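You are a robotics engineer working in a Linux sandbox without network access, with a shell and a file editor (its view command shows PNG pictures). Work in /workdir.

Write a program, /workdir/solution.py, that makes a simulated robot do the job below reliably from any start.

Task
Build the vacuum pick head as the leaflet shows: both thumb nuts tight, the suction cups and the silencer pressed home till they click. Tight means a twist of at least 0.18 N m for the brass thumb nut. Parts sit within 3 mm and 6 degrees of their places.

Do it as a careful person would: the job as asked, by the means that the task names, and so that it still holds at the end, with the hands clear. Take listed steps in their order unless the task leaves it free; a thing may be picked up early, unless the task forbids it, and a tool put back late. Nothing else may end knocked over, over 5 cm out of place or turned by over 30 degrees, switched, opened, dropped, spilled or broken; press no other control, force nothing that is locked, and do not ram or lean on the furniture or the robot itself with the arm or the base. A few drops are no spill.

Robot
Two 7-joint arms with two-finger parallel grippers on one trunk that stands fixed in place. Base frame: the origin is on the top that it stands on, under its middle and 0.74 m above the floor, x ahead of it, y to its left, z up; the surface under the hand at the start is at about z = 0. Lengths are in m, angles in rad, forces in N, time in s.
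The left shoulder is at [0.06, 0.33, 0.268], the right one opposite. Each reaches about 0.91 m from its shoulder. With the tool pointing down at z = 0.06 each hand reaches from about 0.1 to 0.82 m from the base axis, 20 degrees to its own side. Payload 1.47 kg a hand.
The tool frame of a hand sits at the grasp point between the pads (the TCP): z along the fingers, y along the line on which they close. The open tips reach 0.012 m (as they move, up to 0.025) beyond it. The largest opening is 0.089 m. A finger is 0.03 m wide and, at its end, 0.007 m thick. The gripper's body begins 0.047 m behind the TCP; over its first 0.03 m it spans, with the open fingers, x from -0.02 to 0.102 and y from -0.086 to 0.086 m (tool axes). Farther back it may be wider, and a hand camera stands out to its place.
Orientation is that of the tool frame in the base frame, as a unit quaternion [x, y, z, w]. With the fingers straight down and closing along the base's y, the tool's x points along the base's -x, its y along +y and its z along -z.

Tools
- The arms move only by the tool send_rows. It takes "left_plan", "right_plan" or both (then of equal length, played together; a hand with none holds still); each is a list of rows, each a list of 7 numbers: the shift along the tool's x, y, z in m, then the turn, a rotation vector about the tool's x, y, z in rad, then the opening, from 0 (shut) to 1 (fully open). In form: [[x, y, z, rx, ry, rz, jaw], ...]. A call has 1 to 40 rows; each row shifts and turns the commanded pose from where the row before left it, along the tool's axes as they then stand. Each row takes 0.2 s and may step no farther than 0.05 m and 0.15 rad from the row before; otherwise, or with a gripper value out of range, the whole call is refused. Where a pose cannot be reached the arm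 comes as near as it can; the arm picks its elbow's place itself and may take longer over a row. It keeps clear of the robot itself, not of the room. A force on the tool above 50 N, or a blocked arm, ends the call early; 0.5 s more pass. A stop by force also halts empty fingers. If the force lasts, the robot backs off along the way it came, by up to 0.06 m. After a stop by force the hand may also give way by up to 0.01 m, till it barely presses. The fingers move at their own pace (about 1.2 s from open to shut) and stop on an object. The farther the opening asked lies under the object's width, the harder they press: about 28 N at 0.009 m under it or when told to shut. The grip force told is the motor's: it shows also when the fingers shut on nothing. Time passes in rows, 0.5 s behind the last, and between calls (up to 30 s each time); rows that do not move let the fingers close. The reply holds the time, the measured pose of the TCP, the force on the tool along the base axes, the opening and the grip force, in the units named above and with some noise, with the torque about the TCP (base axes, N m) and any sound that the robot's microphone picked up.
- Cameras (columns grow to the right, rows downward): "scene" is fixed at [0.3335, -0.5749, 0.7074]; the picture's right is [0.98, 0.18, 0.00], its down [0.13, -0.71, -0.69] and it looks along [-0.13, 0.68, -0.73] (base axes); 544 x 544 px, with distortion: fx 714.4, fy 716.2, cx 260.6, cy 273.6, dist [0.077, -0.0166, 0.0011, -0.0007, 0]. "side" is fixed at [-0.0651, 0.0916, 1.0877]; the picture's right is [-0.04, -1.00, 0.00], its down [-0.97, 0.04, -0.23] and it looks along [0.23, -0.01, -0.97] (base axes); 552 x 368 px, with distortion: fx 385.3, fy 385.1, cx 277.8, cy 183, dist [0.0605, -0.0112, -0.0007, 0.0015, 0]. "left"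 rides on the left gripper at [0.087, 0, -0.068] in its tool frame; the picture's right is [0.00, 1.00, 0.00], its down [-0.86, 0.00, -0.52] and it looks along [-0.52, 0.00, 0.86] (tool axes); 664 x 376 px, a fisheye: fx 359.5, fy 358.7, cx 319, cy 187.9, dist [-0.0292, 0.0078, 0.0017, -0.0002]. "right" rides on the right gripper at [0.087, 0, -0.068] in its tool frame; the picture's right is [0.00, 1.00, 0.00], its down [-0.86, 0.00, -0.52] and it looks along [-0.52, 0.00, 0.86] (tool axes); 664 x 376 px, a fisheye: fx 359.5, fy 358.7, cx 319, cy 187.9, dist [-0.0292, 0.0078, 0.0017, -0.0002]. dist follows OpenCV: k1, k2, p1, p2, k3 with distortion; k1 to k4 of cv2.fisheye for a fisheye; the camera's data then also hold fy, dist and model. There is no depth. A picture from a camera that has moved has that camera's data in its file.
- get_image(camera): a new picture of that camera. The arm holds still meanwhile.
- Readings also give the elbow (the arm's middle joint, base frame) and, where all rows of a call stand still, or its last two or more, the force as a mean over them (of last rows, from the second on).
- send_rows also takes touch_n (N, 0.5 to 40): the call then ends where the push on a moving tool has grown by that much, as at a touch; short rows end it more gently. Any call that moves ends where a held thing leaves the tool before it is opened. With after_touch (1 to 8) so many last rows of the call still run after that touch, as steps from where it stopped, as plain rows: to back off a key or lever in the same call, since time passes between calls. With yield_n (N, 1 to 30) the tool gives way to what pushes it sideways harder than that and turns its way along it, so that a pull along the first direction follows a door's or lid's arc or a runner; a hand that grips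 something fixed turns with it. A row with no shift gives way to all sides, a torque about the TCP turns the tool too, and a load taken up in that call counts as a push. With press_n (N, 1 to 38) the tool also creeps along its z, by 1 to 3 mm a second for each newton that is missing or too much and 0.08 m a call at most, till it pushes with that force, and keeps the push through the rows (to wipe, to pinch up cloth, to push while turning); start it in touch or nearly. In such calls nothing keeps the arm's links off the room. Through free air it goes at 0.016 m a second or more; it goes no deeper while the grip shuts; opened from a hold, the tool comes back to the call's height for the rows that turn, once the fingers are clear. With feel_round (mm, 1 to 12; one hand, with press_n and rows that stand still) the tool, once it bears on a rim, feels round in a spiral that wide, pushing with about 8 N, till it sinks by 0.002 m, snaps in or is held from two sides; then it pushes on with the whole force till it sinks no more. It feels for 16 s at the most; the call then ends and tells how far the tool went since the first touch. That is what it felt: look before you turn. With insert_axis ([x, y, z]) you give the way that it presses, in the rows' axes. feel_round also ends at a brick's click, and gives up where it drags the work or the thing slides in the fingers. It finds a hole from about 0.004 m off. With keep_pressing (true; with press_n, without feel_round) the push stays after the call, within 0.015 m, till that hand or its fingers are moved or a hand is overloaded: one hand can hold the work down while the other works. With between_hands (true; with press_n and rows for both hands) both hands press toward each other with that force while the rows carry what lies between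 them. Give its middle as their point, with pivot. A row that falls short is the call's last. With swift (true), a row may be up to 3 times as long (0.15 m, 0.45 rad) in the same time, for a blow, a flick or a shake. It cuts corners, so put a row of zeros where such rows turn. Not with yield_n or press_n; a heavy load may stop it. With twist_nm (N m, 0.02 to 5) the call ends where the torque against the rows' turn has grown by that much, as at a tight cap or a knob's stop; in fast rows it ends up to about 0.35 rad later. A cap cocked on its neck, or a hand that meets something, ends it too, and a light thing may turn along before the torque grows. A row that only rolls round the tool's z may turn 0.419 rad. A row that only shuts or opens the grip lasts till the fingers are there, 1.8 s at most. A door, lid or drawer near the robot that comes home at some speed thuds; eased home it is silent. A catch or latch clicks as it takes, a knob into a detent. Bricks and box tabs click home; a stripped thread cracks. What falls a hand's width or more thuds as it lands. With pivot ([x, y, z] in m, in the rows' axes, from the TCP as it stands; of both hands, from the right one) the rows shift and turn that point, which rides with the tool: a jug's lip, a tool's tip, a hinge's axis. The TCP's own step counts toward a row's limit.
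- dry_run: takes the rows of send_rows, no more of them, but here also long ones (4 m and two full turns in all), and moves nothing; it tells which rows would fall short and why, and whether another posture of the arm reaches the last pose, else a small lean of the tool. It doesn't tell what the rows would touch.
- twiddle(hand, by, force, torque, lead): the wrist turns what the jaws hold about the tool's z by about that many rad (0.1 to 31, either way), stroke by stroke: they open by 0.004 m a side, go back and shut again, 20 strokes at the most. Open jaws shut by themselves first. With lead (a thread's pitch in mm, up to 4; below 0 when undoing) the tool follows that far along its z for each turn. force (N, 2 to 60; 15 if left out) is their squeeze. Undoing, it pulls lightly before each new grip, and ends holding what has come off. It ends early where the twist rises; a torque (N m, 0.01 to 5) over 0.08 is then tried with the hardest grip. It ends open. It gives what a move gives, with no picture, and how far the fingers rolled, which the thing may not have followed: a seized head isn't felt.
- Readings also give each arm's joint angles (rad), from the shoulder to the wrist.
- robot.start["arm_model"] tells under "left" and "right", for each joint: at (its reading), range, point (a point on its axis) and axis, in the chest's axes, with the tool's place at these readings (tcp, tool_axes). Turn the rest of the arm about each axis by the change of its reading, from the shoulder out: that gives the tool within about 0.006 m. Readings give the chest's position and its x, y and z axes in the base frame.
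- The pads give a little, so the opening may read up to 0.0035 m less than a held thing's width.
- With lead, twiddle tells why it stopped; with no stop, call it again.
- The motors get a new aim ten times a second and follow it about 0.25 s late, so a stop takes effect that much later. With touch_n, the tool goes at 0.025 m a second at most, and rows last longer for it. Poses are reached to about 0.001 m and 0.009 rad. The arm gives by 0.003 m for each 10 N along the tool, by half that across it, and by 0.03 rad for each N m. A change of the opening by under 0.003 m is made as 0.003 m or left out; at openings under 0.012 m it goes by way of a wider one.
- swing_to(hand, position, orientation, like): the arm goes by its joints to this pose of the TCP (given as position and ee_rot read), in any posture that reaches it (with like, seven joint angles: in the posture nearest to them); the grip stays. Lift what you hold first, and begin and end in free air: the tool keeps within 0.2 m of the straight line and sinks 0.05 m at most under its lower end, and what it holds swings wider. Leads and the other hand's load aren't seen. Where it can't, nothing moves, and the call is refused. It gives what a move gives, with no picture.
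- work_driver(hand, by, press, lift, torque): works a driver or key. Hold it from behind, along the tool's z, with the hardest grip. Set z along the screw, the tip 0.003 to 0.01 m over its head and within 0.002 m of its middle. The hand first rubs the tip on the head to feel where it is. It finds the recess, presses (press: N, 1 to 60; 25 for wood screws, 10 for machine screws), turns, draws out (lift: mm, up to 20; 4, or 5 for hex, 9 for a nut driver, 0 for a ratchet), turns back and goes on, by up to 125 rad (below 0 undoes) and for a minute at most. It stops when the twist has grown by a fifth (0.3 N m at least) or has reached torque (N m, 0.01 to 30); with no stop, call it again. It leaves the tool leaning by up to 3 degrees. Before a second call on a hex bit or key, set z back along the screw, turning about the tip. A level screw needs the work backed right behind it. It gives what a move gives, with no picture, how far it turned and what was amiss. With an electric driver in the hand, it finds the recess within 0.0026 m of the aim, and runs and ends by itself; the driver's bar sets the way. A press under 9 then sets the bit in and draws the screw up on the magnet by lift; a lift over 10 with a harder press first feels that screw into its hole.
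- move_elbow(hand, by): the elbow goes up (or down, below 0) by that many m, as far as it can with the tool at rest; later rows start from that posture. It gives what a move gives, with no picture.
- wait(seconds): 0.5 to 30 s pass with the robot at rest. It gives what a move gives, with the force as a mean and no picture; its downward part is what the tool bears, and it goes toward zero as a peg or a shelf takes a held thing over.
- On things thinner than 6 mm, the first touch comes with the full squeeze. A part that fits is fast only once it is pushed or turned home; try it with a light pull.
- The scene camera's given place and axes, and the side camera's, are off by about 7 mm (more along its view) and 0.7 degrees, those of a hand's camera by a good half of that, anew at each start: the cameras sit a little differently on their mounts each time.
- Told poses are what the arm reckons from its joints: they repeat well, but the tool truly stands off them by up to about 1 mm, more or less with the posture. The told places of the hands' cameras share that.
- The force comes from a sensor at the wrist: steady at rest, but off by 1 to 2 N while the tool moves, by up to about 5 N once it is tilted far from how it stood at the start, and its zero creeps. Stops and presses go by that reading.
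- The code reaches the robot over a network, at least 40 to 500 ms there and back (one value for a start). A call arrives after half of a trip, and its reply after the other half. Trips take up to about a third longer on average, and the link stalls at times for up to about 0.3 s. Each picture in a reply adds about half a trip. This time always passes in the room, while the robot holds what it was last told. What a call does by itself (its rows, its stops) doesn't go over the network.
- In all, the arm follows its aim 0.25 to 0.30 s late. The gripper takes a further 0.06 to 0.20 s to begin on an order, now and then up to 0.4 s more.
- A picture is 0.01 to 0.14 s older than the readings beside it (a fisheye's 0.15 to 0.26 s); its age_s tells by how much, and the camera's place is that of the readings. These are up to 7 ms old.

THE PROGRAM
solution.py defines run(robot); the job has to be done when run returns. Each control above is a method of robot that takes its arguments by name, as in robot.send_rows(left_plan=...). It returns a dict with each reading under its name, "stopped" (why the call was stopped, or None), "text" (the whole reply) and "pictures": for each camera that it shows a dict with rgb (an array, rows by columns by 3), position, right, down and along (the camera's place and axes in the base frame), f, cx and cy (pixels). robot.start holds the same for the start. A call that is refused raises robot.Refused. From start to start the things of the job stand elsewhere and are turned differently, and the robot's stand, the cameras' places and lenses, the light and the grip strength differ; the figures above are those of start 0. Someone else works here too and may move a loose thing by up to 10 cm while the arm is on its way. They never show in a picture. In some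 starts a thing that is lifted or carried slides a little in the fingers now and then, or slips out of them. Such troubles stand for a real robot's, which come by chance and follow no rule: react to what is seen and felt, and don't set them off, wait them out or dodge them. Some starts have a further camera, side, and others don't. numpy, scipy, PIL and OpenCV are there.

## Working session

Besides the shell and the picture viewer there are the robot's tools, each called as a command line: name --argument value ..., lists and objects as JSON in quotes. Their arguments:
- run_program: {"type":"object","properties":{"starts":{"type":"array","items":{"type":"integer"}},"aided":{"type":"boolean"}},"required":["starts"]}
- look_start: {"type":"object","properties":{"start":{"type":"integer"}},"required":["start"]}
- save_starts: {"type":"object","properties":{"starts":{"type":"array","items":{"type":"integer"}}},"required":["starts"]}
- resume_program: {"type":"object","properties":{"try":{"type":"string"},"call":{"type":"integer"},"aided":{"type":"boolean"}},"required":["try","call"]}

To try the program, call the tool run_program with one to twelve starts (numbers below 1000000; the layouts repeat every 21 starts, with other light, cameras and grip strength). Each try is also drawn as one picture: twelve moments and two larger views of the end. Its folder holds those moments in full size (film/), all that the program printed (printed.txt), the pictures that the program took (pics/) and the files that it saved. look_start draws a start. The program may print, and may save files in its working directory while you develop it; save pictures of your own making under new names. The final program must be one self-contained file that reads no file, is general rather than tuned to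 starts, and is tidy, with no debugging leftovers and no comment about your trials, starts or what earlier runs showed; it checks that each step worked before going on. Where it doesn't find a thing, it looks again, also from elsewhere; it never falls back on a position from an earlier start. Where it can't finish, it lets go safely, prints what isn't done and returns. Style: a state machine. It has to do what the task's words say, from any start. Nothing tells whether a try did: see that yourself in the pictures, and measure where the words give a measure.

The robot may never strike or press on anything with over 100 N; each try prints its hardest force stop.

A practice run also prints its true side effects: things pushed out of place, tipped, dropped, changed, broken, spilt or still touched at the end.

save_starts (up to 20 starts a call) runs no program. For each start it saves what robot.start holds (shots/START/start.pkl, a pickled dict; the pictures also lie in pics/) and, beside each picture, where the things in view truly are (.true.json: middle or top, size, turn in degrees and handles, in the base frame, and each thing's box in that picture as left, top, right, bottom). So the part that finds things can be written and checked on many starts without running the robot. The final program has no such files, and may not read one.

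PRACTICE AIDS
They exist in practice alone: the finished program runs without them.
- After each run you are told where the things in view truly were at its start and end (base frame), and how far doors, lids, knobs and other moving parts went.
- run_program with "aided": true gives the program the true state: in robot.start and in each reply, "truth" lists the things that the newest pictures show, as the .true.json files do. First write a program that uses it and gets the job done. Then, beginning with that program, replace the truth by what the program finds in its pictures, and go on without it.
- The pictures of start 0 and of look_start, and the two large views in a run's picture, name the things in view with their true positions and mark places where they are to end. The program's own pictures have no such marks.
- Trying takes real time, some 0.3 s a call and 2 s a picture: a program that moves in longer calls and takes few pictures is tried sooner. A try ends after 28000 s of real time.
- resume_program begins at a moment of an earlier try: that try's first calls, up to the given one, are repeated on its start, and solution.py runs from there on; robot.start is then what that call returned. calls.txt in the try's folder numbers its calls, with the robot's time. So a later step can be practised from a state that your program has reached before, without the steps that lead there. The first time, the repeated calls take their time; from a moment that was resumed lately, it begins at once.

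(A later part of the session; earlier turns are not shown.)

```bash
cd /workdir && cat dev/d_plan.py
```

```text
# ------------------------------------------------------------ planning ways

FIXED_BEADS = np.vstack([POST_BEADS, base_beads("left"), base_beads("right")])
COLUMNS = [Thing(COLUMN, flat(*base_of(hand))) for hand in HANDS]
NO_LOAD = np.zeros((0, 4))
ROOMY, HIGH = 0.02, 0.33


def parked(hand):
    return around_base(hand, 0.38, rad(-130), 0.4)


def arm_beads(hand, joints):
    """Spheres that cover an arm and its hand."""
    tool, links = arm_at(hand, joints)
    return np.vstack([links, place_beads(tool, BODY_BEADS), place_beads(tool, finger_beads(WIDEST / 2))])


class Space:
    """What one arm has to keep clear of: the table, some things and the rest of the robot."""

    def __init__(self, hand, things, other_joints):
        self.hand, self.solids = hand, Solids.of(things + COLUMNS)
        robot = np.vstack([FIXED_BEADS, arm_beads(OTHER[hand], other_joints) + [0, 0, 0, 0.012]])
        self.tree, self.radii = cKDTree(robot[:, :3]), np.r_[robot[:, 3], 0]

    def room(self, points, enough):
        """Distance of points from the things and from the rest of the robot."""
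        far, index = self.tree.query(points, 2, distance_upper_bound=enough + 0.05)
        return np.minimum(self.solids.distance(points, enough), np.min(far - self.radii[index], axis=-1))

    def gap(self, joints, opening, load=NO_LOAD, low=False):
        """The room to spare for each set of joint angles; with low, the fingers may be at the table."""
        tools, links = arm_at(self.hand, joints)
        groups = [(place_beads(tools, np.vstack([finger_beads(opening), load])), 0.001, 0.004),
                  (place_beads(tools, BODY_BEADS), 0.007, 0.015), (links[:, BEAD_LINK > 2], 0.022, 0.022)]
        gaps = [np.full(len(tools), ROOMY)]
        for spheres, from_things, from_robot in groups:
            centres, radii = spheres[..., :3], spheres[..., 3]
            enough = radii.max() + from_things + ROOMY
            gaps.append(np.min(self.solids.distance(centres, enough) - radii, axis=1) - from_things)
            far, index = self.tree.query(centres, 2, distance_upper_bound=enough + 0.05)
            gaps.append(np.min(np.min(far - self.radii[index], axis=2) - radii, axis=1) - from_robot)
            if not low or spheres is not groups[0][0]:
                gaps.append(np.min(centres[..., 2] - radii, axis=1) - from_things)
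        ends = groups[0][0][:, ::4] + [0, 0, 0, 0.013]
        front = np.concatenate([ends, groups[1][0], links[:, BEAD_LINK == 6]], axis=1)[:, :, None]
        back = links[:, None, np.isin(BEAD_LINK, (1, 2))]
        apart = np.linalg.norm(front[..., :3] - back[..., :3], axis=-1) - front[..., 3] - back[..., 3]
        return np.min(gaps + [apart.min(axis=(1, 2)) - 0.015], axis=0)

    def free(self, start, end, opening, load, margin):
        """Whether a swing keeps its distance; near its ends it need be no roomier than they are."""
        count = int(np.abs(end - start).max() / 0.06) + 3
        way = np.linspace(start, end, count)
        gaps = self.gap(way, opening, load)
        steps = np.linalg.norm(np.diff(arm_at(self.hand, way)[0][:, :3, 3], axis=0), axis=1)
        gone = np.r_[0, np.cumsum(steps)]
        needed = np.minimum(gaps[0] + 0.1 * gone, max(gaps[-1], 0) + 0.1 * (gone[-1] - gone))
        return np.all(gaps >= np.minimum(needed, margin) - 0.002)

    def route(self, start, goal, opening, load=NO_LOAD):
        """The quickest chain of swings from joint angles to a tool pose, as joint angles."""
        stops = []
        for tool in (arm_at(self.hand, start)[0], goal):
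            outward = np.r_[tool[:2, 3] - base_of(self.hand), 0]
            inward = unit(outward) * np.clip(np.linalg.norm(outward), 0.3, 0.45) - outward
            stops += [shifted(tool, pull * inward + max(rise, 0) * UP)
                      for pull, rise in ((0, 0.07), (1, 0.07), (0, HIGH - tool[2, 3]), (1, HIGH - tool[2, 3]))]
        stops += [around_base(self.hand, 0.33, heading, HIGH) for heading in rad([-100, -50, 0, 45, 85])]
        joints, room = posture(self.hand, np.array([goal] + stops))
        nodes = np.vstack([joints[0], start, joints[1:][room[1:] > 0]])
        for margin in (ROOMY, 0.01, 0.003):
            queue, done = [(0.0, 0.0, [1])], set()
            while queue:
                _, spent, chain = heapq.heappop(queue)
                last = chain[-1]
                if last in done or (done and not self.free(nodes[chain[-2]], nodes[last], opening, load, margin)):
                    continue
                if last == 0:
                    return [piece for a, b in zip(chain, chain[1:]) for piece in self.pieces(nodes[a], nodes[b])]
                done.add(last)
                for n in set(range(len(nodes))) - done:
                    cost = spent + 1 + np.abs(nodes[n] - nodes[last]).max()
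                    heapq.heappush(queue, (cost + np.abs(nodes[n] - nodes[0]).max() + (n > 0), cost, chain + [n]))
        raise Trouble("there is no free way for the arm")

    def pieces(self, start, end):
        """A swing, halved till each piece stays near its straight line."""
        points = arm_at(self.hand, np.linspace(start, end, 13))[0][:, :3, 3]
        bulge = np.linalg.norm(points - np.linspace(points[0], points[-1], 13), axis=1).max()
        if bulge < 0.16 and points[:, 2].min() > min(points[0, 2], points[-1, 2]) - 0.035:
            return [end]
        return self.pieces(start, (start + end) / 2) + self.pieces((start + end) / 2, end)


# --------------------------------------------------------- planning errands

YAWS = rad(np.arange(0, 360, 15))
HALF_TURNS = about(2, [0, np.pi])
LEANS = rad([0, 15, -15, 30, -30, 45, 60])
RISE, BACK = 0.045, 0.04  # the hand hovers so far above its work, and so far back along the fingers
LIFT = 0.02               # a part leaves and meets the table straight up and down over this height
SKIM = 0.004              # and is drawn out from under something at this one
PLAY = 0.016              # the open fingers stand so much wider than a part
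SHIFTS = {FILTER: [0.028], GASKET: [0.028, 0.055, 0.095], PLATE: [0.012]}  # of grasps from the middle
NUT_TIP = 7 / 6           # quarter turns from upright at which an overturned nut drops onto its rim
SPOTS = np.dstack(np.mgrid[-0.1:0.62:0.02, -0.84:0.85:0.02, 0:1][:, :, :, 0]).reshape(-1, 3)


def withdrawn(tool, rise=RISE, back=BACK):
    return shifted(tool @ lifted(-back), rise * UP)


def alike(one, other):
    """Whether two tool poses are so near that what was seen from one holds for the other."""
    change = inverse(one) @ other
    return np.linalg.norm(change[:3, 3]) < 0.03 and np.linalg.norm(turn_of(change)) < 0.4


def lowest_corner(tool, width):
    """Height of the lowest corner of fingers that are shut on a width."""
    x, y, z, height = np.moveaxis(tool[..., 2, :], -1, 0)
    return height + tip(width) * z - HALF_FINGER * abs(x) - (width / 2 + 0.007) * abs(y)


def above(tool, kind, level):
    """A tool pose, raised if need be till the fingers that hold a kind are above a level."""
    return shifted(tool, np.maximum(level - lowest_corner(tool, kind.width), 0)[..., None] * UP)


def grasp(kind, lean, x, level):
    """The tool's pose over a stance, with the fingers' lowest corner at x and at a level."""
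    return tool_at((x, 0, level), 0, lean) @ pose((np.copysign(HALF_FINGER, lean), 0, -tip(kind.width)))


def tipping_grasp(kind):
    """The grasp on a lying part with which its far end can be stood on the table."""
    return grasp(kind, rad(60), kind.top / 2 - 0.0165, 0.001)


def centred_grasp(kind, lean, shift, level, waist):
    rise, slope = max(waist - level, 0.002), np.tan(abs(lean)) + 1e-9
    ahead = min(rise / slope, 2 * HALF_FINGER / np.cos(lean) - rise * slope)
    return grasp(kind, lean, shift - np.copysign(1, lean) * (ahead - rise * slope) / 2, level)


def upright_grasp(kind):
    return centred_grasp(kind, 0.0, 0.0, max(kind.levels[0], 0.0), kind.waist)


def grasps(thing):
    """The ways to take a thing, the best first: a cost, an opening and the tool's pose over its stance."""
    kind, quarters = thing.kind, attitude(thing) * thing.kind.round
    levels, waist = ([0.001], kind.width / 2) if quarters == 1 else (kind.levels, kind.waist)
    levels = levels[:1] if quarters else levels
    shifts = [0] + [side * shift for shift in SHIFTS.get(kind, []) for side in (1, -1)]
    out = [(2 * abs(lean) + 0.4 * n + 15 * abs(shift), centred_grasp(kind, lean, shift, level, waist))
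           for lean in LEANS for n, level in enumerate(levels) for shift in shifts]
    if quarters == 1 or (quarters and kind is not NUT):
        out.append((0.0, resting(kind, quarters) @ inverse(resting(kind, 1)) @ tipping_grasp(kind)))
    return sorted(((cost + toll, kind.width + play, tool) for cost, tool in out
                   for toll, play in ((0, PLAY), (0.6, 0.007))), key=lambda way: way[0])


def spins_of(kind):
    return about(2, YAWS) if kind.round else HALF_TURNS


def frames_at(points, yaws):
    return shifted(np.tile(about(2, yaws), (len(points), 1, 1)), np.repeat(points, len(yaws), axis=0))


def apart(thing, other):
    spheres = place_beads(other.frame, other.beads())
    return np.min(Solids.of([thing]).distance(spheres[:, :3]) - spheres[:, 3])


def escape(thing):
    """The shift that brings a thing out from under the bulge of an arm's base."""
    spheres = place_beads(thing.frame, thing.beads())
    away = spheres[:, :2] - base_of("left" if thing.middle[1] > 0 else "right")
    lacking = COLUMN.width / 2 + 0.012 + spheres[:, 3] - np.linalg.norm(away, axis=1)
    return np.r_[unit(away[np.argmax(lacking)]) * max(lacking.max(), 0), 0]


def spread(frames, costs, count, step):
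    """The indices of the cheapest frames that differ from each other."""
    costs, out = np.array(costs, float), []
    while len(out) < count and np.isfinite(costs).any():
        out.append(np.argmin(costs))
        unlike = (frames - frames[out[-1]])[:, :2] * [0.1, 0, 0, 1]
        costs[np.linalg.norm(unlike, axis=(1, 2)) < step] = np.inf
    return out


@dataclass
class Errand:
    """One part to be taken by one hand to its seat or, with no seat, to a free spot."""
    hand: str
    thing: Thing
    opening: float
    pick: np.ndarray            # the tool's pose as it grips
    hold: np.ndarray            # the part's frame in the tool's
    target: np.ndarray = None   # the part's frame where it is left
    seat: Seat = None
    cost: float = 0.0

    @property
    def place(self):
        return self.target @ inverse(self.hold)


class Planner:
    """Chooses errands and places to look from, by what is known of the table."""

    def __init__(self, world, arm):
        self.world, self.arm = world, arm
        self.failures = []  # hands and tool poses that have let it down
        self.daring = 0.0   # by how much the safety margins may be cut where nothing else will do
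        self.bed = None     # the manifold's frame, once that has been found fit for the work

    def space(self, hand, things):
        walls = [Thing(WALL, flat(easel.middle[0] + np.copysign(0.135, easel.middle[0]), 0))
                 for easel in self.world.of_kind(EASEL)]
        return Space(hand, things + walls, posture(OTHER[hand], parked(OTHER[hand]))[0])

    def toll(self, space, way, opening, load=NO_LOAD):
        """What it costs to bring the hand to each of some poses, the first stack of a way; inf if it can't."""
        tools = way[0]
        costs, snug = np.zeros(len(tools)), np.zeros(len(tools))
        for stage in way:
            live = np.flatnonzero(np.isfinite(costs))
            joints, room = posture(space.hand, stage[live])
            costs[live[room <= 0]] = np.inf
            live, joints, room = live[room > 0], joints[room > 0], room[room > 0]
            if not len(live):
                return costs
            gap = space.gap(joints, opening, load, low=True)
            snug[live] = np.max([snug[live], 1.5 - 375 * gap, 0.3 - 20 * gap, 1 - 8 * room], axis=0)
            costs[live[gap < -self.daring]] = np.inf
        if space.hand == self.arm.hand:
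            costs[live] += 0.2 * np.minimum(np.abs(joints - self.arm.joints).max(axis=1) ** 0.5 * 2, 4)
        else:
            costs += 1.5
        for hand, failed in self.failures:
            unlike = np.linalg.norm((tools - failed)[:, :3] * [0.07, 0, 0.07, 1], axis=(1, 2))
            costs += 3.0 * (hand == space.hand) * np.maximum(1 - unlike / 0.06, 0)
        overhang = -self.world.inland(place_beads(tools, BODY_BEADS)).min(axis=1)
        return costs + snug + 20 * np.maximum(overhang, 0)

    def work_toll(self, space, tools, kind, opening, seat=None, slide=0.0):
        """The same for poses in which the fingers take or leave a part, on a seat or elsewhere."""
        costs, live = np.full(len(tools), np.inf), lowest_corner(tools, kind.width) > -0.002
        if seat:
            tools = above(tools, kind, MANIFOLD.top + 0.002)
            live &= lean_of(tools) < (0.06 if kind is NUT else 0.6)
        if live.any():
            tools, rise = tools[live], RISE if seat else LIFT
            way = [withdrawn(tools, 0, back) for back in (0, BACK / 2, BACK)]
            way += [shifted(tools, slide + rise * UP), withdrawn(tools)]
            costs[live] = self.toll(space, way, opening, finger_beads(kind.width))
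        return costs

    def picks(self, thing, hand, opening, over):
        """Errands that take a thing in one grasp: the best, or one for each hold that comes of it."""
        spins = HALF_TURNS if attitude(thing) == 1 else spins_of(thing.kind)
        tools = above(stance(thing) @ spins @ over, thing.kind, 0.0006)
        holds = inverse(tools) @ thing.frame
        if (Solids([(thing.kind, holds[0])]).distance(BODY_BEADS[:, :3]) - BODY_BEADS[:, 3]).min() < 0.004:
            return []
        space, slide = self.space(hand, self.world.without(thing)), escape(thing)
        costs = self.work_toll(space, tools, thing.kind, opening, slide=slide)
        live = np.isfinite(costs)
        if live.any() and min(apart(column, thing) for column in COLUMNS) < 0.05:
            laden = self.toll(space, [withdrawn(shifted(tools[live], slide))], thing.kind.width,
                              place_beads(holds[0], thing.beads()))
            costs[live] = np.maximum(costs[live], laden)
        return [Errand(hand, thing, opening, tools[n], holds[n], cost=costs[n])
                for n in np.argsort(costs)[:2 if spins is HALF_TURNS else 1] if np.isfinite(costs[n])]

    def deliver(self, errand, targets, costs, seat=None):
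        """An errand completed by the cheapest of some targets; its cost is inf if its hold allows none."""
        if not len(targets):
            return replace(errand, cost=np.inf)
        space = self.space(errand.hand, self.world.without(errand.thing))
        costs = costs + self.work_toll(space, targets @ inverse(errand.hold), errand.thing.kind, errand.opening, seat)
        return replace(errand, target=targets[np.argmin(costs)], seat=seat, cost=errand.cost + costs.min())

    def errand(self, thing, offer, seat=None):
        """The cheapest errand that brings a thing to a target that is on offer for its hand, or None."""
        best, limit, offer = None, np.inf, functools.cache(offer)
        for cost, opening, over in grasps(thing):
            if seat and abs(over[0, 3]) > 0.045:
                continue
            for hand in sorted(HANDS, key=lambda hand: hand != self.arm.hand):
                least = cost + (0.5 if hand == self.arm.hand else 3.0)
                for pick in self.picks(thing, hand, opening, over) if least < limit else []:
                    if cost + pick.cost + np.min(offer(hand)[1], initial=np.inf) < limit:
                        errand = self.deliver(replace(pick, cost=cost + pick.cost), *offer(hand), seat)
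                        if errand.cost < limit:
                            best, limit = errand, errand.cost
        return best

    def ease(self, hand, points):
        """How freely an upright hand works at some points of the table, from 0 (not at all) to 1."""
        space = self.space(hand, self.world.of_kind(EASEL))
        radius = np.linalg.norm(points[..., :2] - base_of(hand), axis=-1)
        room = np.minimum(*(space.room(points * [1, 1, 0] + z * UP, 0.13) for z in (0.12, 0.22)))
        return np.clip(np.min([(radius - .21) / .06, (.71 - radius) / .1, (room - .05) / .08], axis=0), 0, 1)

    def clearance(self, kind, frames, things):
        """The free room round a kind in each of some frames on the table."""
        half = kind.half_length - kind.width / 2
        points = carry(frames, np.vstack([beads((-half, 0, z), (half, 0, z), 0, 0.035)[:, :3] for z in (0.008, 0.04)]))
        room = np.minimum(self.space(HANDS[0], things).room(points, 0.08), self.world.inland(points) - 0.02)
        return room.min(axis=-1) - kind.width / 2

    def free_targets(self, thing, hand, bed):
        """Frames with costs where a hand may leave a part, handy for its seat on a manifold in the frame bed."""
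        kind, others, spins = thing.kind, self.world.without(thing), spins_of(thing.kind)
        place = carry(bed, (next((seat.x for seat in SEATS if seat.kind is kind), 0), 0, 0))
        wanted = {taker: self.ease(taker, place) + 0.001 for taker in HANDS}
        worth = self.ease(hand, SPOTS) * np.max([self.ease(taker, SPOTS) * wanted[taker] for taker in HANDS], axis=0)
        yaws = YAWS[:1 if kind.round else 12]
        frames, worth = frames_at(SPOTS[worth > 0], yaws), np.repeat(worth[worth > 0], len(yaws))
        room = self.clearance(kind, frames, others + [Thing(MANIFOLD, bed)] * (kind is not MANIFOLD))
        costs = (np.where(room > 0.006, 40 * np.maximum(0.04 - room, 0), np.inf) - np.log(worth)
                 + 2 * np.linalg.norm(frames[:, :3, 3] - thing.middle, axis=1))
        chosen = spread(frames, costs, 7, 0.07)
        frames, costs = (frames[chosen, None] @ spins).reshape(-1, 4, 4), np.repeat(costs[chosen], len(spins))

        def onward(over):
            return np.array([self.work_toll(self.space(taker, others), frames @ over, kind, kind.width + PLAY)
                             for taker in HANDS])

        taking = onward(upright_grasp(kind)) - np.log([[wanted[taker]] for taker in HANDS])
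        upright = costs + np.repeat(taking.reshape(2, -1, len(spins)).min(axis=(0, 2)), len(spins))
        if aslant(thing):
            return frames @ inverse(stance(thing)) @ thing.frame, upright
        if not attitude(thing):
            return frames, upright
        lying = costs + 4 + onward(HALF_TURNS[1] @ tipping_grasp(kind)).min(axis=0)
        tips = (0, NUT_TIP if kind is NUT and attitude(thing) == 2 else 1, 2)
        return (np.vstack([frames @ resting(kind, quarters) for quarters in tips[:attitude(thing) + 1]]),
                np.concatenate([upright, lying, costs + 14][:attitude(thing) + 1]))

    def put_aside(self, thing, bed):
        """An errand that takes a part to a free spot, or else makes room round it; None if there is none."""
        near = sorted(self.world.loose(thing), key=lambda other: apart(thing, other))
        for part in self.riders(thing) or [thing] + [other for other in near if apart(thing, other) < 0.05]:
            errand = not self.riders(part) and self.errand(part, lambda hand: self.free_targets(part, hand, bed))
            if errand:
                return errand
        return None

    def riders(self, thing):
        """The parts that lie on a thing, or in its way out."""
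        drawn = replace(thing, frame=shifted(thing.frame, escape(thing)))
        return [other for other in self.world.loose(thing)
                if (other.middle[2] > thing.middle[2] + 0.004 and apart(thing, other) < 0.002)
                or apart(drawn, other) < min(apart(thing, other), 0) - 0.002]

    def beds(self, manifold, seats):
        """Frames in which the manifold could be worked on, the best first; its present one may be among them."""
        loose = self.world.loose(manifold)
        fixed = self.world.without(manifold, *loose)
        frames = frames_at(SPOTS[np.max([self.ease(hand, SPOTS) for hand in HANDS], axis=0) > 0], YAWS)
        room = self.clearance(MANIFOLD, frames, fixed)
        frames, room = np.vstack([manifold.frame[None], frames[room > 0.008]]), np.r_[1, room[room > 0.008]]
        eases = {x: np.array([self.ease(hand, carry(frames, (x, 0, 0))) for hand in HANDS])
                 for x in {0.0} | {seat.x for seat in seats}}

        def handling(thing, x):
            radii = np.linalg.norm(thing.middle[:2] - [base_of(hand) for hand in HANDS], axis=1)
            handed_over = 4.0 * (abs(radii - 0.46) > 0.28)[:, None]
            return np.min(np.where(eases[x] > 0, 1.5 * (1 - eases[x]), np.inf) + handed_over, axis=0)

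        costs = 4 + handling(manifold, 0.0) + 2 * np.linalg.norm(frames[:, :3, 3] - manifold.middle, axis=1)
        costs += 60 * np.maximum(0.035 - room, 0)
        for thing in loose:
            spheres = place_beads(thing.frame, thing.beads())[::3 if thing.kind is GASKET else 1]
            local = np.abs((spheres[:, :3] - frames[:, None, :3, 3]) @ frames[:, :3, :2]) - [.137, .024]
            room = np.min(np.linalg.norm(np.maximum(local, 0), axis=-1) - spheres[:, 3], axis=1)
            costs += np.where(room < 0.012, 4.5, 50 * np.maximum(0.035 - room, 0))
        costs[0] = 0
        for seat in seats:
            parts = self.world.of_kind(seat.kind) or [manifold]
            costs += handling(parts[SEATS.index(seat) % len(parts)], seat.x)
        return (frames[n] for n in spread(frames, costs, 16, 0.05) if self.workable(frames[n], seats, fixed))

    def workable(self, frame, seats, things):
        """Whether some hand can put a part on each of these seats of a manifold in this frame."""
        for seat in seats:
            built = Thing(MANIFOLD, frame, fitted={done: done.home for done in SEATS[:SEATS.index(seat)]})
            tools, opening = frame @ seat.place @ spins_of(seat.kind) @ upright_grasp(seat.kind), seat.kind.width + PLAY
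            if all(np.isinf(self.work_toll(self.space(hand, things + [built]), tools, seat.kind, opening, seat).min())
                   for hand in HANDS):
                return False
        return True

    def bedding(self, manifold, seats):
        """The next errand toward a good place for the manifold, or None if it lies in one."""
        if self.bed is not None and np.abs(self.bed - manifold.frame).max() < 0.03:
            return None
        beds = []
        for frame in self.beds(manifold, seats):
            beds.append(frame)
            if np.array_equal(frame, manifold.frame):
                self.bed = frame
                return None
            in_way = [thing for thing in self.world.loose(manifold) if apart(Thing(MANIFOLD, frame), thing) < 0.012]
            in_way += self.riders(manifold)
            errand = (self.put_aside(in_way[0], frame) if in_way
                      else self.errand(manifold, lambda hand: (frame[None], 0.0)))
            if errand:
                return errand
        errand = beds and self.put_aside(manifold, beds[0])
        if not errand:
            raise Trouble("there is no way to bring the manifold to a place fit for the work")
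        return errand

    def toward(self, seat, manifold):
        """The next errand toward filling a seat, or toward finishing the part that is on it."""
        def to_seat(part):
            return self.errand(part, lambda hand: (manifold.frame @ seat.place @ spins_of(seat.kind), 0.0), seat)

        parts = sorted(self.world.of_kind(seat.kind), key=lambda part: distance(part.frame, self.arm.tool))
        errands = []
        if seat in manifold.fitted:
            height, parts = manifold.fitted.pop(seat), []
            errands = [to_seat(Thing(seat.kind, manifold.frame @ lifted(height, seat.x), fresh=manifold.fresh))]
            manifold.fitted[seat] = height
        for part in [] if self.riders(manifold) else parts:
            if not (attitude(part) or aslant(part) or self.riders(part)):
                errands.append(to_seat(part))
                if errands[-1] and errands[-1].hand == self.arm.hand and errands[-1].cost < 4:
                    break
        if any(errands):
            return min(filter(None, errands), key=lambda errand: errand.cost)
        for part in self.riders(manifold) or parts:
            errand = self.put_aside(part, manifold.frame)
            if errand:
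                return errand
        self.bed = None
        raise Trouble(f"there is no way to bring a {seat.kind.name} to its seat")

    def renewed(self, errand, manifold):
        """An errand whose part is in the hand, with its target checked or chosen anew."""
        errand, seat, options = replace(errand, cost=0.0), errand.seat, []
        if seat and manifold and not self.riders(manifold):
            options = [self.deliver(errand, manifold.frame @ seat.place @ spins_of(seat.kind), 0.0, seat)]
        elif not seat and errand.target is not None:
            spot = stance(Thing(errand.thing.kind, errand.target))
            if self.clearance(errand.thing.kind, spot, self.world.things) > 0.003:
                options = [self.deliver(errand, errand.target[None], 0.0)]
        if not options or np.isinf(options[0].cost):
            bed = manifold.frame if manifold else errand.thing.frame
            options = [self.deliver(errand, *self.free_targets(errand.thing, errand.hand, bed))]
        if np.isinf(options[0].cost):
            raise Trouble(f"there is no place to leave the {errand.thing.kind.name}")
        return options[0]

    def lookout(self, errand):
        """The pose from which to look at a target: to one side of it if the part would hide it."""
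        hover = withdrawn(errand.place)
        if errand.thing.kind.round:
            return hover
        tools = hover @ pose([(0, 0.076, 0), (0, -0.076, 0), (0, 0, 0)])
        load = place_beads(errand.hold, errand.thing.beads())
        space = self.space(errand.hand, self.world.things)
        return tools[np.argmin(self.toll(space, [tools], errand.thing.kind.width, load) + [0, 0, 10])]

    def vantage(self, point, distance):
        """A hand and a tool pose from which its camera has a clear view of a point; None if there is none."""
        tools = np.vstack([tool_at(point, YAWS, lean) @ lifted(-distance) for lean in rad([0, 20, -20, 40])])
        eyes, costs = carry(tools, MOUNT[:3, 3]), []
        for hand in HANDS:
            space = self.space(hand, self.world.things)
            hidden = space.room(np.linspace(eyes, 0.8 * point + 0.2 * eyes, 8), 0.02).min(axis=0) < 0.005
            costs.append(self.toll(space, [tools], WIDEST) + np.where(hidden, np.inf, 2 * lean_of(tools)))
        hand, best = np.unravel_index(np.argmin(costs), np.shape(costs))
        return (HANDS[hand], tools[best]) if np.isfinite(costs[hand][best]) else None

    def leads(self, kind):
        """Points at which a missing kind may be found, each with the distance to look from."""
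        world = self.world
        centre = world.lost_at.get(kind, self.arm.tool[:3, 3])
        points = SPOTS[(world.inland(SPOTS) > 0.01) & (self.space(self.arm.hand, world.of_kind(EASEL)).room(SPOTS, 0.02) > 0.01)]
        points = points[np.argsort(np.linalg.norm(points - centre, axis=1))][::3] + 0.01 * UP
        suspects = [thing for thing in world.loose() if kind.round and thing.kind.round and thing.seen_from > 0.3]
        suspects.sort(key=lambda thing: (thing.kind.colour != kind.colour, -thing.seen_from))
        return ([(centre, 0.2)] * (kind in world.lost_at) + [(thing.middle, 0.11) for thing in suspects]
                + [(point, far) for far in (0.26, 0.15) for point in points])

    def stroke(self, arm, opening):
        """The wrist's angles between which the hand can roll where it stands."""
        angles = np.arange(-2.8, 2.81, 0.1)
        joints = np.c_[np.tile(arm.joints[:6], (len(angles), 1)), SIDE[arm.hand] * angles]
        blocked = angles[self.space(arm.hand, self.world.things).gap(joints, opening) < 0.001]
        return (min(arm.wrist, max(blocked[blocked < arm.wrist], default=-2.9) + 0.1),
                max(arm.wrist, min(blocked[blocked > arm.wrist], default=2.9) - 0.1))
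```

```bash
cd /workdir && cat dev/e_arms.py dev/z_log.py; cat tmp/lib.py tmp/tr.py
```

```text
# ------------------------------------------------------------ driving an arm

GIVE = np.array([0.00012, 0.00012, 0.00035])  # a little less than the arm yields to each newton


class Arm:
    """One arm: the pose and opening it was last told, and its newest readings."""

    def __init__(self, robot, hand):
        self.robot, self.hand, self.clicked = robot, hand, False
        self.note(robot.start)
        self.aim, self.width, self.free_force = self.tool, self.opening, self.force
        self.mount, self.tint = MOUNT, None

    def note(self, reply):
        def read(name):
            return np.array(reply[f"{self.hand}_{name}"], float)
        self.tool = pose(read("position"), Rotation.from_quat(read("ee_rot")).as_rotvec())
        self.joints, self.opening = read("joint angles"), float(read("opening"))
        self.wrist = SIDE[self.hand] * self.joints[6]  # grows as the tool turns about its z
        self.force, self.torque = read("force"), read("wrist_torque")
        self.clicked |= "snap" in str(reply.get("heard"))

    def call(self, control, **arguments):
        """Use a control and take its readings; tells whether it was stopped."""
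        reply = getattr(self.robot, control)(**arguments)
        self.note(reply)
        if reply["stopped"]:
            self.aim = self.tool
        return bool(reply["stopped"])

    def plan(self, rows):
        jaw = min(self.width / WIDEST, 1.0)
        return {f"{self.hand}_plan": [[*map(float, row), jaw] for row in rows]}

    def send(self, rows, **options):
        return self.call("send_rows", **self.plan(rows), **options)

    def rows(self, way, step):
        """Rows that lead in straight lines through some poses."""
        rows = []
        for start, end in zip([self.aim, *way], way):
            change = inverse(start) @ end
            shift, turn = change[:3, 3], turn_of(change)
            count = int(max(1, np.ceil(np.linalg.norm(shift) / step), np.ceil(np.linalg.norm(turn) / 0.14)))
            rows += [np.r_[carry(pose(turn=-turn * n / count), shift), turn] / count for n in range(count)]
        return rows

    def reaches(self, way):
        reply = self.robot.dry_run(**self.plan(self.rows(way, 0.03)))
        return "every row is in reach" in reply["text"]

    def move(self, *way, step=0.03):
        rows, self.aim = self.rows(way, step), way[-1]
        if self.send(rows) or distance(self.tool, self.aim) > 0.008:
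            self.aim = self.tool
            raise Trouble("a move was cut short")
        self.free_force = self.force

    def feel(self, goal, force, step=0.004):
        """Move toward a pose till the push grows by a force; tells whether it did."""
        rows, self.aim = self.rows([goal], step), goal
        return self.send(rows, touch_n=force)

    def swing(self, joints, tool=None, halvings=4):
        """Go by the joints to a posture; if that is refused, in two halves, and the last bit by rows."""
        tool = arm_at(self.hand, joints)[0] if tool is None else tool
        try:
            if self.call("swing_to", hand=self.hand, position=tool[:3, 3].tolist(), like=joints.tolist(),
                         orientation=Rotation.from_matrix(tool[:3, :3]).as_quat().tolist()):
                raise Trouble("a swing was stopped")
            self.aim = tool
        except self.robot.Refused:
            if np.abs(joints - self.joints).max() > 0.3 and halvings:
                self.swing((self.joints + joints) / 2, halvings=halvings - 1)
                self.swing(joints, tool, halvings - 1)
            elif np.abs(joints - self.joints).max() < 0.4 and self.reaches([tool]):
                self.move(tool)
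            else:
                raise Trouble("a swing was refused") from None

    def travel(self, space, tool, load=NO_LOAD):
        *stops, end = space.route(self.joints, tool, self.opening, load)
        for joints in stops:
            self.swing(joints)
        self.swing(end, tool)

    def bear(self, push, leash=0.03):
        """Push straight down with a force, or pull, and give way to all side forces.

        It ends at a click, or where the tool has gone as far as the leash; tells whether the force was reached.
        """
        start, clicked = self.tool, self.clicked
        for _ in range(14):
            excess = self.force - self.free_force - push * UP
            if np.all(np.abs(excess) < np.array([2, 2, 1]) * (1 + 0.03 * push)):
                return True
            if self.clicked != clicked or distance(self.tool, start) > leash:
                break
            step = GIVE * excess
            goal = shifted(self.aim, step * min(0.004 / np.linalg.norm(step), 1))
            rows, self.aim = self.rows([goal], 0.0021), goal
            if self.send(rows):
                break
        return False

    def feel_round(self, push):
        """Feel round for the way in, pushing straight down."""
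        self.send([np.zeros(6)] * 5, press_n=push, feel_round=4, insert_axis=(-self.aim[2, :3]).tolist())

    def roll(self, angle, step, lead=0.0, **options):
        """Turn about the fingers' axis, following a thread's lead; tells whether it was stopped."""
        count = int(abs(angle) / step) + 1
        row = np.array([0, 0, lead / (2 * np.pi), 0, 0, 1]) * angle / count
        self.aim = self.aim @ pose(row[:3] * count, row[3:] * count)
        return self.send([row] * count, **options)

    def grips(self, kind):
        return self.width == 0 and abs(self.opening - kind.width) < 0.004

    def grip(self, width):
        if abs(width - self.width) > 0.001:
            self.width = width
            self.send([np.zeros(6)])

    def picture(self):
        self.call("wait", seconds=0.5)
        return self.robot.get_image(camera=self.hand)["pictures"][self.hand]


# ---- development logging (not part of the final program)
import pickle, time, traceback
def run(robot):
    log=[]; last={}; tr=open('trace.txt','w',buffering=1); cpu=[time.process_time()]
    def say(*a): print(f"{last.get('clock',0):7.1f}",*a,file=tr)
    def f3(v): return '['+' '.join(f'{x:.4f}' for x in v)+']'
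    class R:
        Refused=robot.Refused; start=robot.start
        def __getattr__(s,n):
            def f(**k):
                r=getattr(robot,n)(**k)
                if 'left_position' in r: last.update({a:v for a,v in r.items() if a not in('pictures','truth','text')})
                h=k.get('hand') or k.get('camera') or ('left' if 'left_plan' in k else 'right')
                if n=='get_image':
                    p=dict(r['pictures'][h]); p['png']=cv2.imencode('.png',p.pop('rgb'))[1]
                    log.append(dict(cam=h,pic=p,read=dict(last),truth=r.get('truth'),before=snap())); say('  picture',len(log)-1)
                elif n=='dry_run':
                    if 'every row is in reach' not in r['text']: say('  dry_run',r['text'][:300].replace('\n',' '))
                elif n!='wait':
                    o={a:b for a,b in k.items() if a in('touch_n','press_n','feel_round','twist_nm')}
                    ex={a:b for a,b in r.items() if not a.startswith(('left','right','chest','stopped')) and a not in('text','truth','pictures','clock','head pan, tilt')}
                    say('  ',n,h[0],len(k.get(h+'_plan',[])),o or '',f3(r[h+'_position']),r[h+'_force'],r[h+'_wrist_torque'],r[h+'_opening'],np.round(r[h+'_joint angles'],1).tolist(),(r['stopped'] or '')[:110],ex or '')
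                    if n=='swing_to' and np.abs(np.array(r[h+'_joint angles'])-k['like']).max()>.2: say('  POSTURE OFF',np.round(k['like'],1))
                return r
            return f
    job=Job(R())
    def pack(t): return dict(kind=t.kind.name,frame=t.frame.copy(),seen_from=t.seen_from,fresh=t.fresh,fitted={SEATS.index(s):z for s,z in t.fitted.items()})
    def snap():
        w=job.world; e=job.errand
        if not w: return None
        return dict(things=[pack(t) for t in w.things],missing=[pack(t) for t in w.missing],edges=w.edges,held=pack(e.thing) if job.holding else None,hold=e.hold.copy() if job.holding else None,todo=len(job.todo),mounts={h:a.mount for h,a in job.arms.items()},tints={h:a.tint for h,a in job.arms.items()})
    look=job.look
    def look2():
        look(); log[-1]['after']=snap()
    job.look=look2
    for st in State:
        if st is State.END: continue
        def wrap_state(fn,name):
            def g():
                say(name); t=time.process_time()
                if name=='RELEASE' and job.errand.seat: say('  off',job.errand.seat.name,np.round(1e3*(inverse(job.errand.place)@job.arm.tool)[:3,3],1).tolist())
                try: nxt=fn()
                except Exception as x:
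                    say('TROUBLE',name,x); print(f"[{last.get('clock',0):.0f} p{len(log)-1}]",end=' ')
                    if not isinstance(x,(Trouble,robot.Refused)):
                        traceback.print_exc(file=tr); fr=traceback.extract_tb(x.__traceback__)[-1]; print('BUG',fr.name,fr.lineno,end=' '); job.troubles+=5
                    raise
                finally: cpu.append(time.process_time()-t)
                e=job.errand
                if name=='CHOOSE' and nxt in(State.APPROACH,State.GRASP): say('  errand',e.hand,e.thing.kind.name,'att',attitude(e.thing),'->',e.seat.name if e.seat else 'aside',f'cost {e.cost:.1f} open {e.opening:.3f} lean {np.degrees(np.arcsin(e.pick[2,0])):.0f}',f3(e.pick[:3,3]),f3(e.target[:3,3]),f'cpu {cpu[-1]:.1f}')
                return nxt
            return g
        setattr(job,st.name.lower(),wrap_state(getattr(job,st.name.lower()),st.name))
    try: job.run()
    except Exception: traceback.print_exc(limit=-4,file=tr); print(traceback.format_exc(limit=-3))
    print(f"clock {last.get('clock')} pictures {len(log)} cpu {sum(cpu[1:]):.0f}")
    pickle.dump(log,open('log.pkl','wb'))
import pickle,sys,time,glob,os
sys.path.insert(0,'/workdir/tmp');from mont import mont
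exec(''.join(open(f).read() for f in sorted(glob.glob('/workdir/dev/[a-f]_*.py'))))
def tool_read(d,h): return pose(d[h+'_position'],Rotation.from_quat(d[h+'_ee_rot']).as_rotvec())
def rbeads(d,h):
    o=OTHER[h];T,b=arm_at(o,d[o+'_joint angles']);own=arm_at(h,d[h+'_joint angles'])[1][BEAD_LINK<3]
    return np.vstack([POST_BEADS,base_beads('left'),base_beads('right'),b,own,place_beads(T,BODY_BEADS)])
def view_of(l,mounts=None,cols=None):
    h=l['cam'];d=l['read'];v=View(l['pic'],tool_read(d,h),d[h+'_opening'],rbeads(d,h),MOUNT if mounts is None else mounts[h],cols[h] if cols else table_colour([l['pic']]));v.hand=h;v.raw=l['pic']['rgb'];return v
def survey_log(s): return pickle.load(open(glob.glob(f'/workdir/runs/0[01][09]_start{s}/log.pkl')[0],'rb'))
def colours_of(L): return {h:table_colour([l['pic'] for l in L if l['cam']==h]) for h in HANDS if any(l['cam']==h for l in L)}
PAL={'table':(0,90,0),'blue':(255,80,0),'gold':(0,220,255),'red':(0,0,255),'pale':(255,255,255),'dark':(120,0,120)}
def classes(v):
    im=np.full(v.raw.shape,60,np.uint8)
    for c in PAL: im[v.masks[c]>0]=PAL[c]
    im[np.isfinite(v.cover)]//=2
    return im
def draw(v,members,im=None,K=1,col=(255,0,255)):
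    if im is None: im=cv2.resize(v.raw[...,::-1],None,fx=K,fy=K,interpolation=cv2.INTER_CUBIC)
    for kind,F in members:
        p,n,c=v.outline(kind,F);ok=v.shows(p,Solids([]))
        for u in v.project(p[ok]) if ok.any() else []: cv2.circle(im,tuple(np.round((u+.5)*K-.5).astype(int)),K//2,col,-1)
    return im
NAMES={'vacuum manifold':MANIFOLD,'sintered filter':FILTER,'hard gasket':GASKET,'cup plate':PLATE,'brass thumb nut':NUT,'suction cup':CUP,'plug-in silencer':SILENCER,'peg board':BOARD,'plate rest':REST,'pick head leaflet':EASEL}
def truth_of(L):
    T={}
    for l in L:
        for t in l['truth'] or []:
            if t['name'] in NAMES: T[(t['name'],tuple(np.round(t['centre'][:2],2)))]=t
    return list(T.values())
def compare(things,T,tol=.004):
    out=[];left=list(things);errs=[]
    for t in T:
        k=NAMES[t['name']];c=np.array(t['centre'])
        mid=lambda x:carry(x.frame,(0,0,t['size'][2]/2 if not k.round else k.top/2))
        cand=[x for x in left if x.kind is k and np.linalg.norm(mid(x)-c)<.03]
        if not cand: out.append(f"MISS {k.name}{c.tolist()}");continue
        x=min(cand,key=lambda x:np.linalg.norm(mid(x)-c));left.remove(x);e=mid(x)-c;errs.append((k,e))
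        per=360 if k in(MANIFOLD,EASEL) else 180
        dy=0 if k.round else (np.degrees(yaw_of(x.frame))-t['yaw']+per/2)%per-per/2
        dt=np.degrees(np.arccos(np.clip(x.frame[2,2],-1,1)))-t['tilt']
        if np.linalg.norm(e)>tol or abs(dy)>2 or abs(dt)>5: out.append(f"{k.name} e{(e*1e3).round().astype(int).tolist()} y{dy:.0f} t{dt:.0f}/{t['tilt']}")
    out+=[f"EXTRA {x.kind.name}{x.middle.round(3).tolist()}" for x in left]
    return out,errs
KINDS={k.name:k for k in NAMES.values()}
def load(run,s):
    L=pickle.load(open(f'/workdir/runs/{run:03d}_start{s}/log.pkl','rb'))
    return L
def dec(l):
    if 'rgb' not in l['pic']: l['pic']['rgb']=cv2.imdecode(l['pic']['png'],1)
    return l
def unpack(t): return Thing(KINDS[t['kind']],t['frame'].copy(),t['seen_from'],t['fresh'],{SEATS[i]:z for i,z in t['fitted'].items()})
def world_of(sn):
    w=World.__new__(World);w.things=[unpack(t) for t in sn['things']];w.missing=[unpack(t) for t in sn['missing']];w.edges=sn['edges'];w.lost_at={};return w
def first_snap(L): return next(l['before'] for l in L if l['before'])
def view_at(L,i):
    sn=L[i]['before'] or first_snap(L);return view_of(dec(L[i]),sn['mounts'],sn['tints'])
def shown(L,i,which='after',K=1,crop=None):
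    v=view_at(L,i);sn=L[i].get(which) or L[i]['before'] or first_snap(L);w=world_of(sn)
    im=draw(v,[m for t in w.things if not t.fresh for m in t.placed()],K=K,col=(255,0,255))
    im=draw(v,[m for t in w.things if t.fresh for m in t.placed()],im,K=K,col=(255,255,0))
    if sn['held']: im=draw(v,unpack(sn['held']).placed(),im,K=K,col=(0,255,255))
    if crop: im=im[crop[1]*K:crop[3]*K,crop[0]*K:crop[2]*K]
    im=np.ascontiguousarray(im);cv2.putText(im,str(i),(3,14),0,.5,(255,255,255),1);return im
def sheet(ims,cols=2,out='/workdir/tmp/m.png'):
    h=max(i.shape[0] for i in ims);w=max(i.shape[1] for i in ims);rows=-(-len(ims)//cols)
    o=np.zeros((rows*h,cols*w,3),np.uint8)
    for n,i in enumerate(ims): o[n//cols*h:n//cols*h+i.shape[0],n%cols*w:n%cols*w+i.shape[1]]=i
    cv2.imwrite(out,o)
def brief(t): return f"{t.kind.name[:8]}{(t.middle*1e3).round().astype(int).tolist()}{'*' if t.fresh else ''}"+(f"a{attitude(t)}" if attitude(t) else '')
class FA: pass
def planner_at(L,i,which='after'):
    l=L[i];w=world_of(l[which]);a=FA();a.hand=l['cam'];a.joints=np.array(l['read'][a.hand+'_joint angles']);a.tool=tool_read(l['read'],a.hand)
    p=Planner(w,a);return p,w,a
def parts_gap(space,q,opening,load=NO_LOAD):
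    tools,links=arm_at(space.hand,q);out={}
    o=OTHER[space.hand];ob=arm_beads(o,posture(o,parked(o))[0])
    mine={'fing':place_beads(tools,finger_beads(opening)),'body':place_beads(tools,BODY_BEADS),**{f'L{n}':links[:,BEAD_LINK==n] for n in range(2,7)}}
    if len(load): mine['load']=place_beads(tools,load)
    theirs={'post':POST_BEADS[None],'other':ob[None],**{f'own{n}':links[:,BEAD_LINK==n] for n in range(0,4)}}
    for a,A in mine.items():
        for b,B in theirs.items():
            if a[0]=='L' and b[:3]=='own' and int(a[1])-int(b[3])<3: continue
            d=np.linalg.norm(A[:,:,None,:3]-B[:,None,:,:3],axis=-1)-A[:,:,None,3]-B[:,None,:,3]
            d=d.min(axis=(1,2));out[a+'/'+b]=(round(1e3*d.min()),int(d.argmin()))
    return dict(sorted(out.items(),key=lambda x:x[1])[:4])
import sys,re,glob
# tr.py run start from to : compact trace
d=glob.glob(f'/workdir/runs/{int(sys.argv[1]):03d}_start{sys.argv[2]}')[0]
a,b=(float(sys.argv[3]),float(sys.argv[4])) if len(sys.argv)>4 else (0,1e9)
mode=sys.argv[5] if len(sys.argv)>5 else ''
for l in open(d+'/trace.txt'):
    try:t=float(l.split()[0])
    except: print(l.rstrip());continue
    if not a<=t<=b: continue
    l=re.sub(r' +',' ',l.strip())
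    l=re.sub(r'stopped in row (\d+) \(\w+ hand\): the force on the tool changed.*?(\{|$)',r'TOUCH\1 \2',l)
    l=re.sub(r'stopped in row (\d+) \(\w+ hand\): the torque grew.*?(\{|$)',r'TWIST\1 \2',l)
    l=l.replace('send_rows','rows').replace('0.0','.0').replace(', ',',').replace("'",'')
    if 'j' not in mode: l=re.sub(r'\[[-\d.]+(,[-\d.]+){6}\]','',l)
    if 't' not in mode: l=re.sub(r'(\[[-\d.]+,[-\d.]+,[-\d.]+\]) \[[-\d.]+,[-\d.]+,([-\d.]+)\]',r'\1 \2',l)
    if 'e' in mode and not('errand' in l or 'TROUBLE' in l): continue
    if 's' in mode and ('swing' in l or re.match(r'[\d.]+ [A-Z_]+$',l)): continue
    print(l)
```

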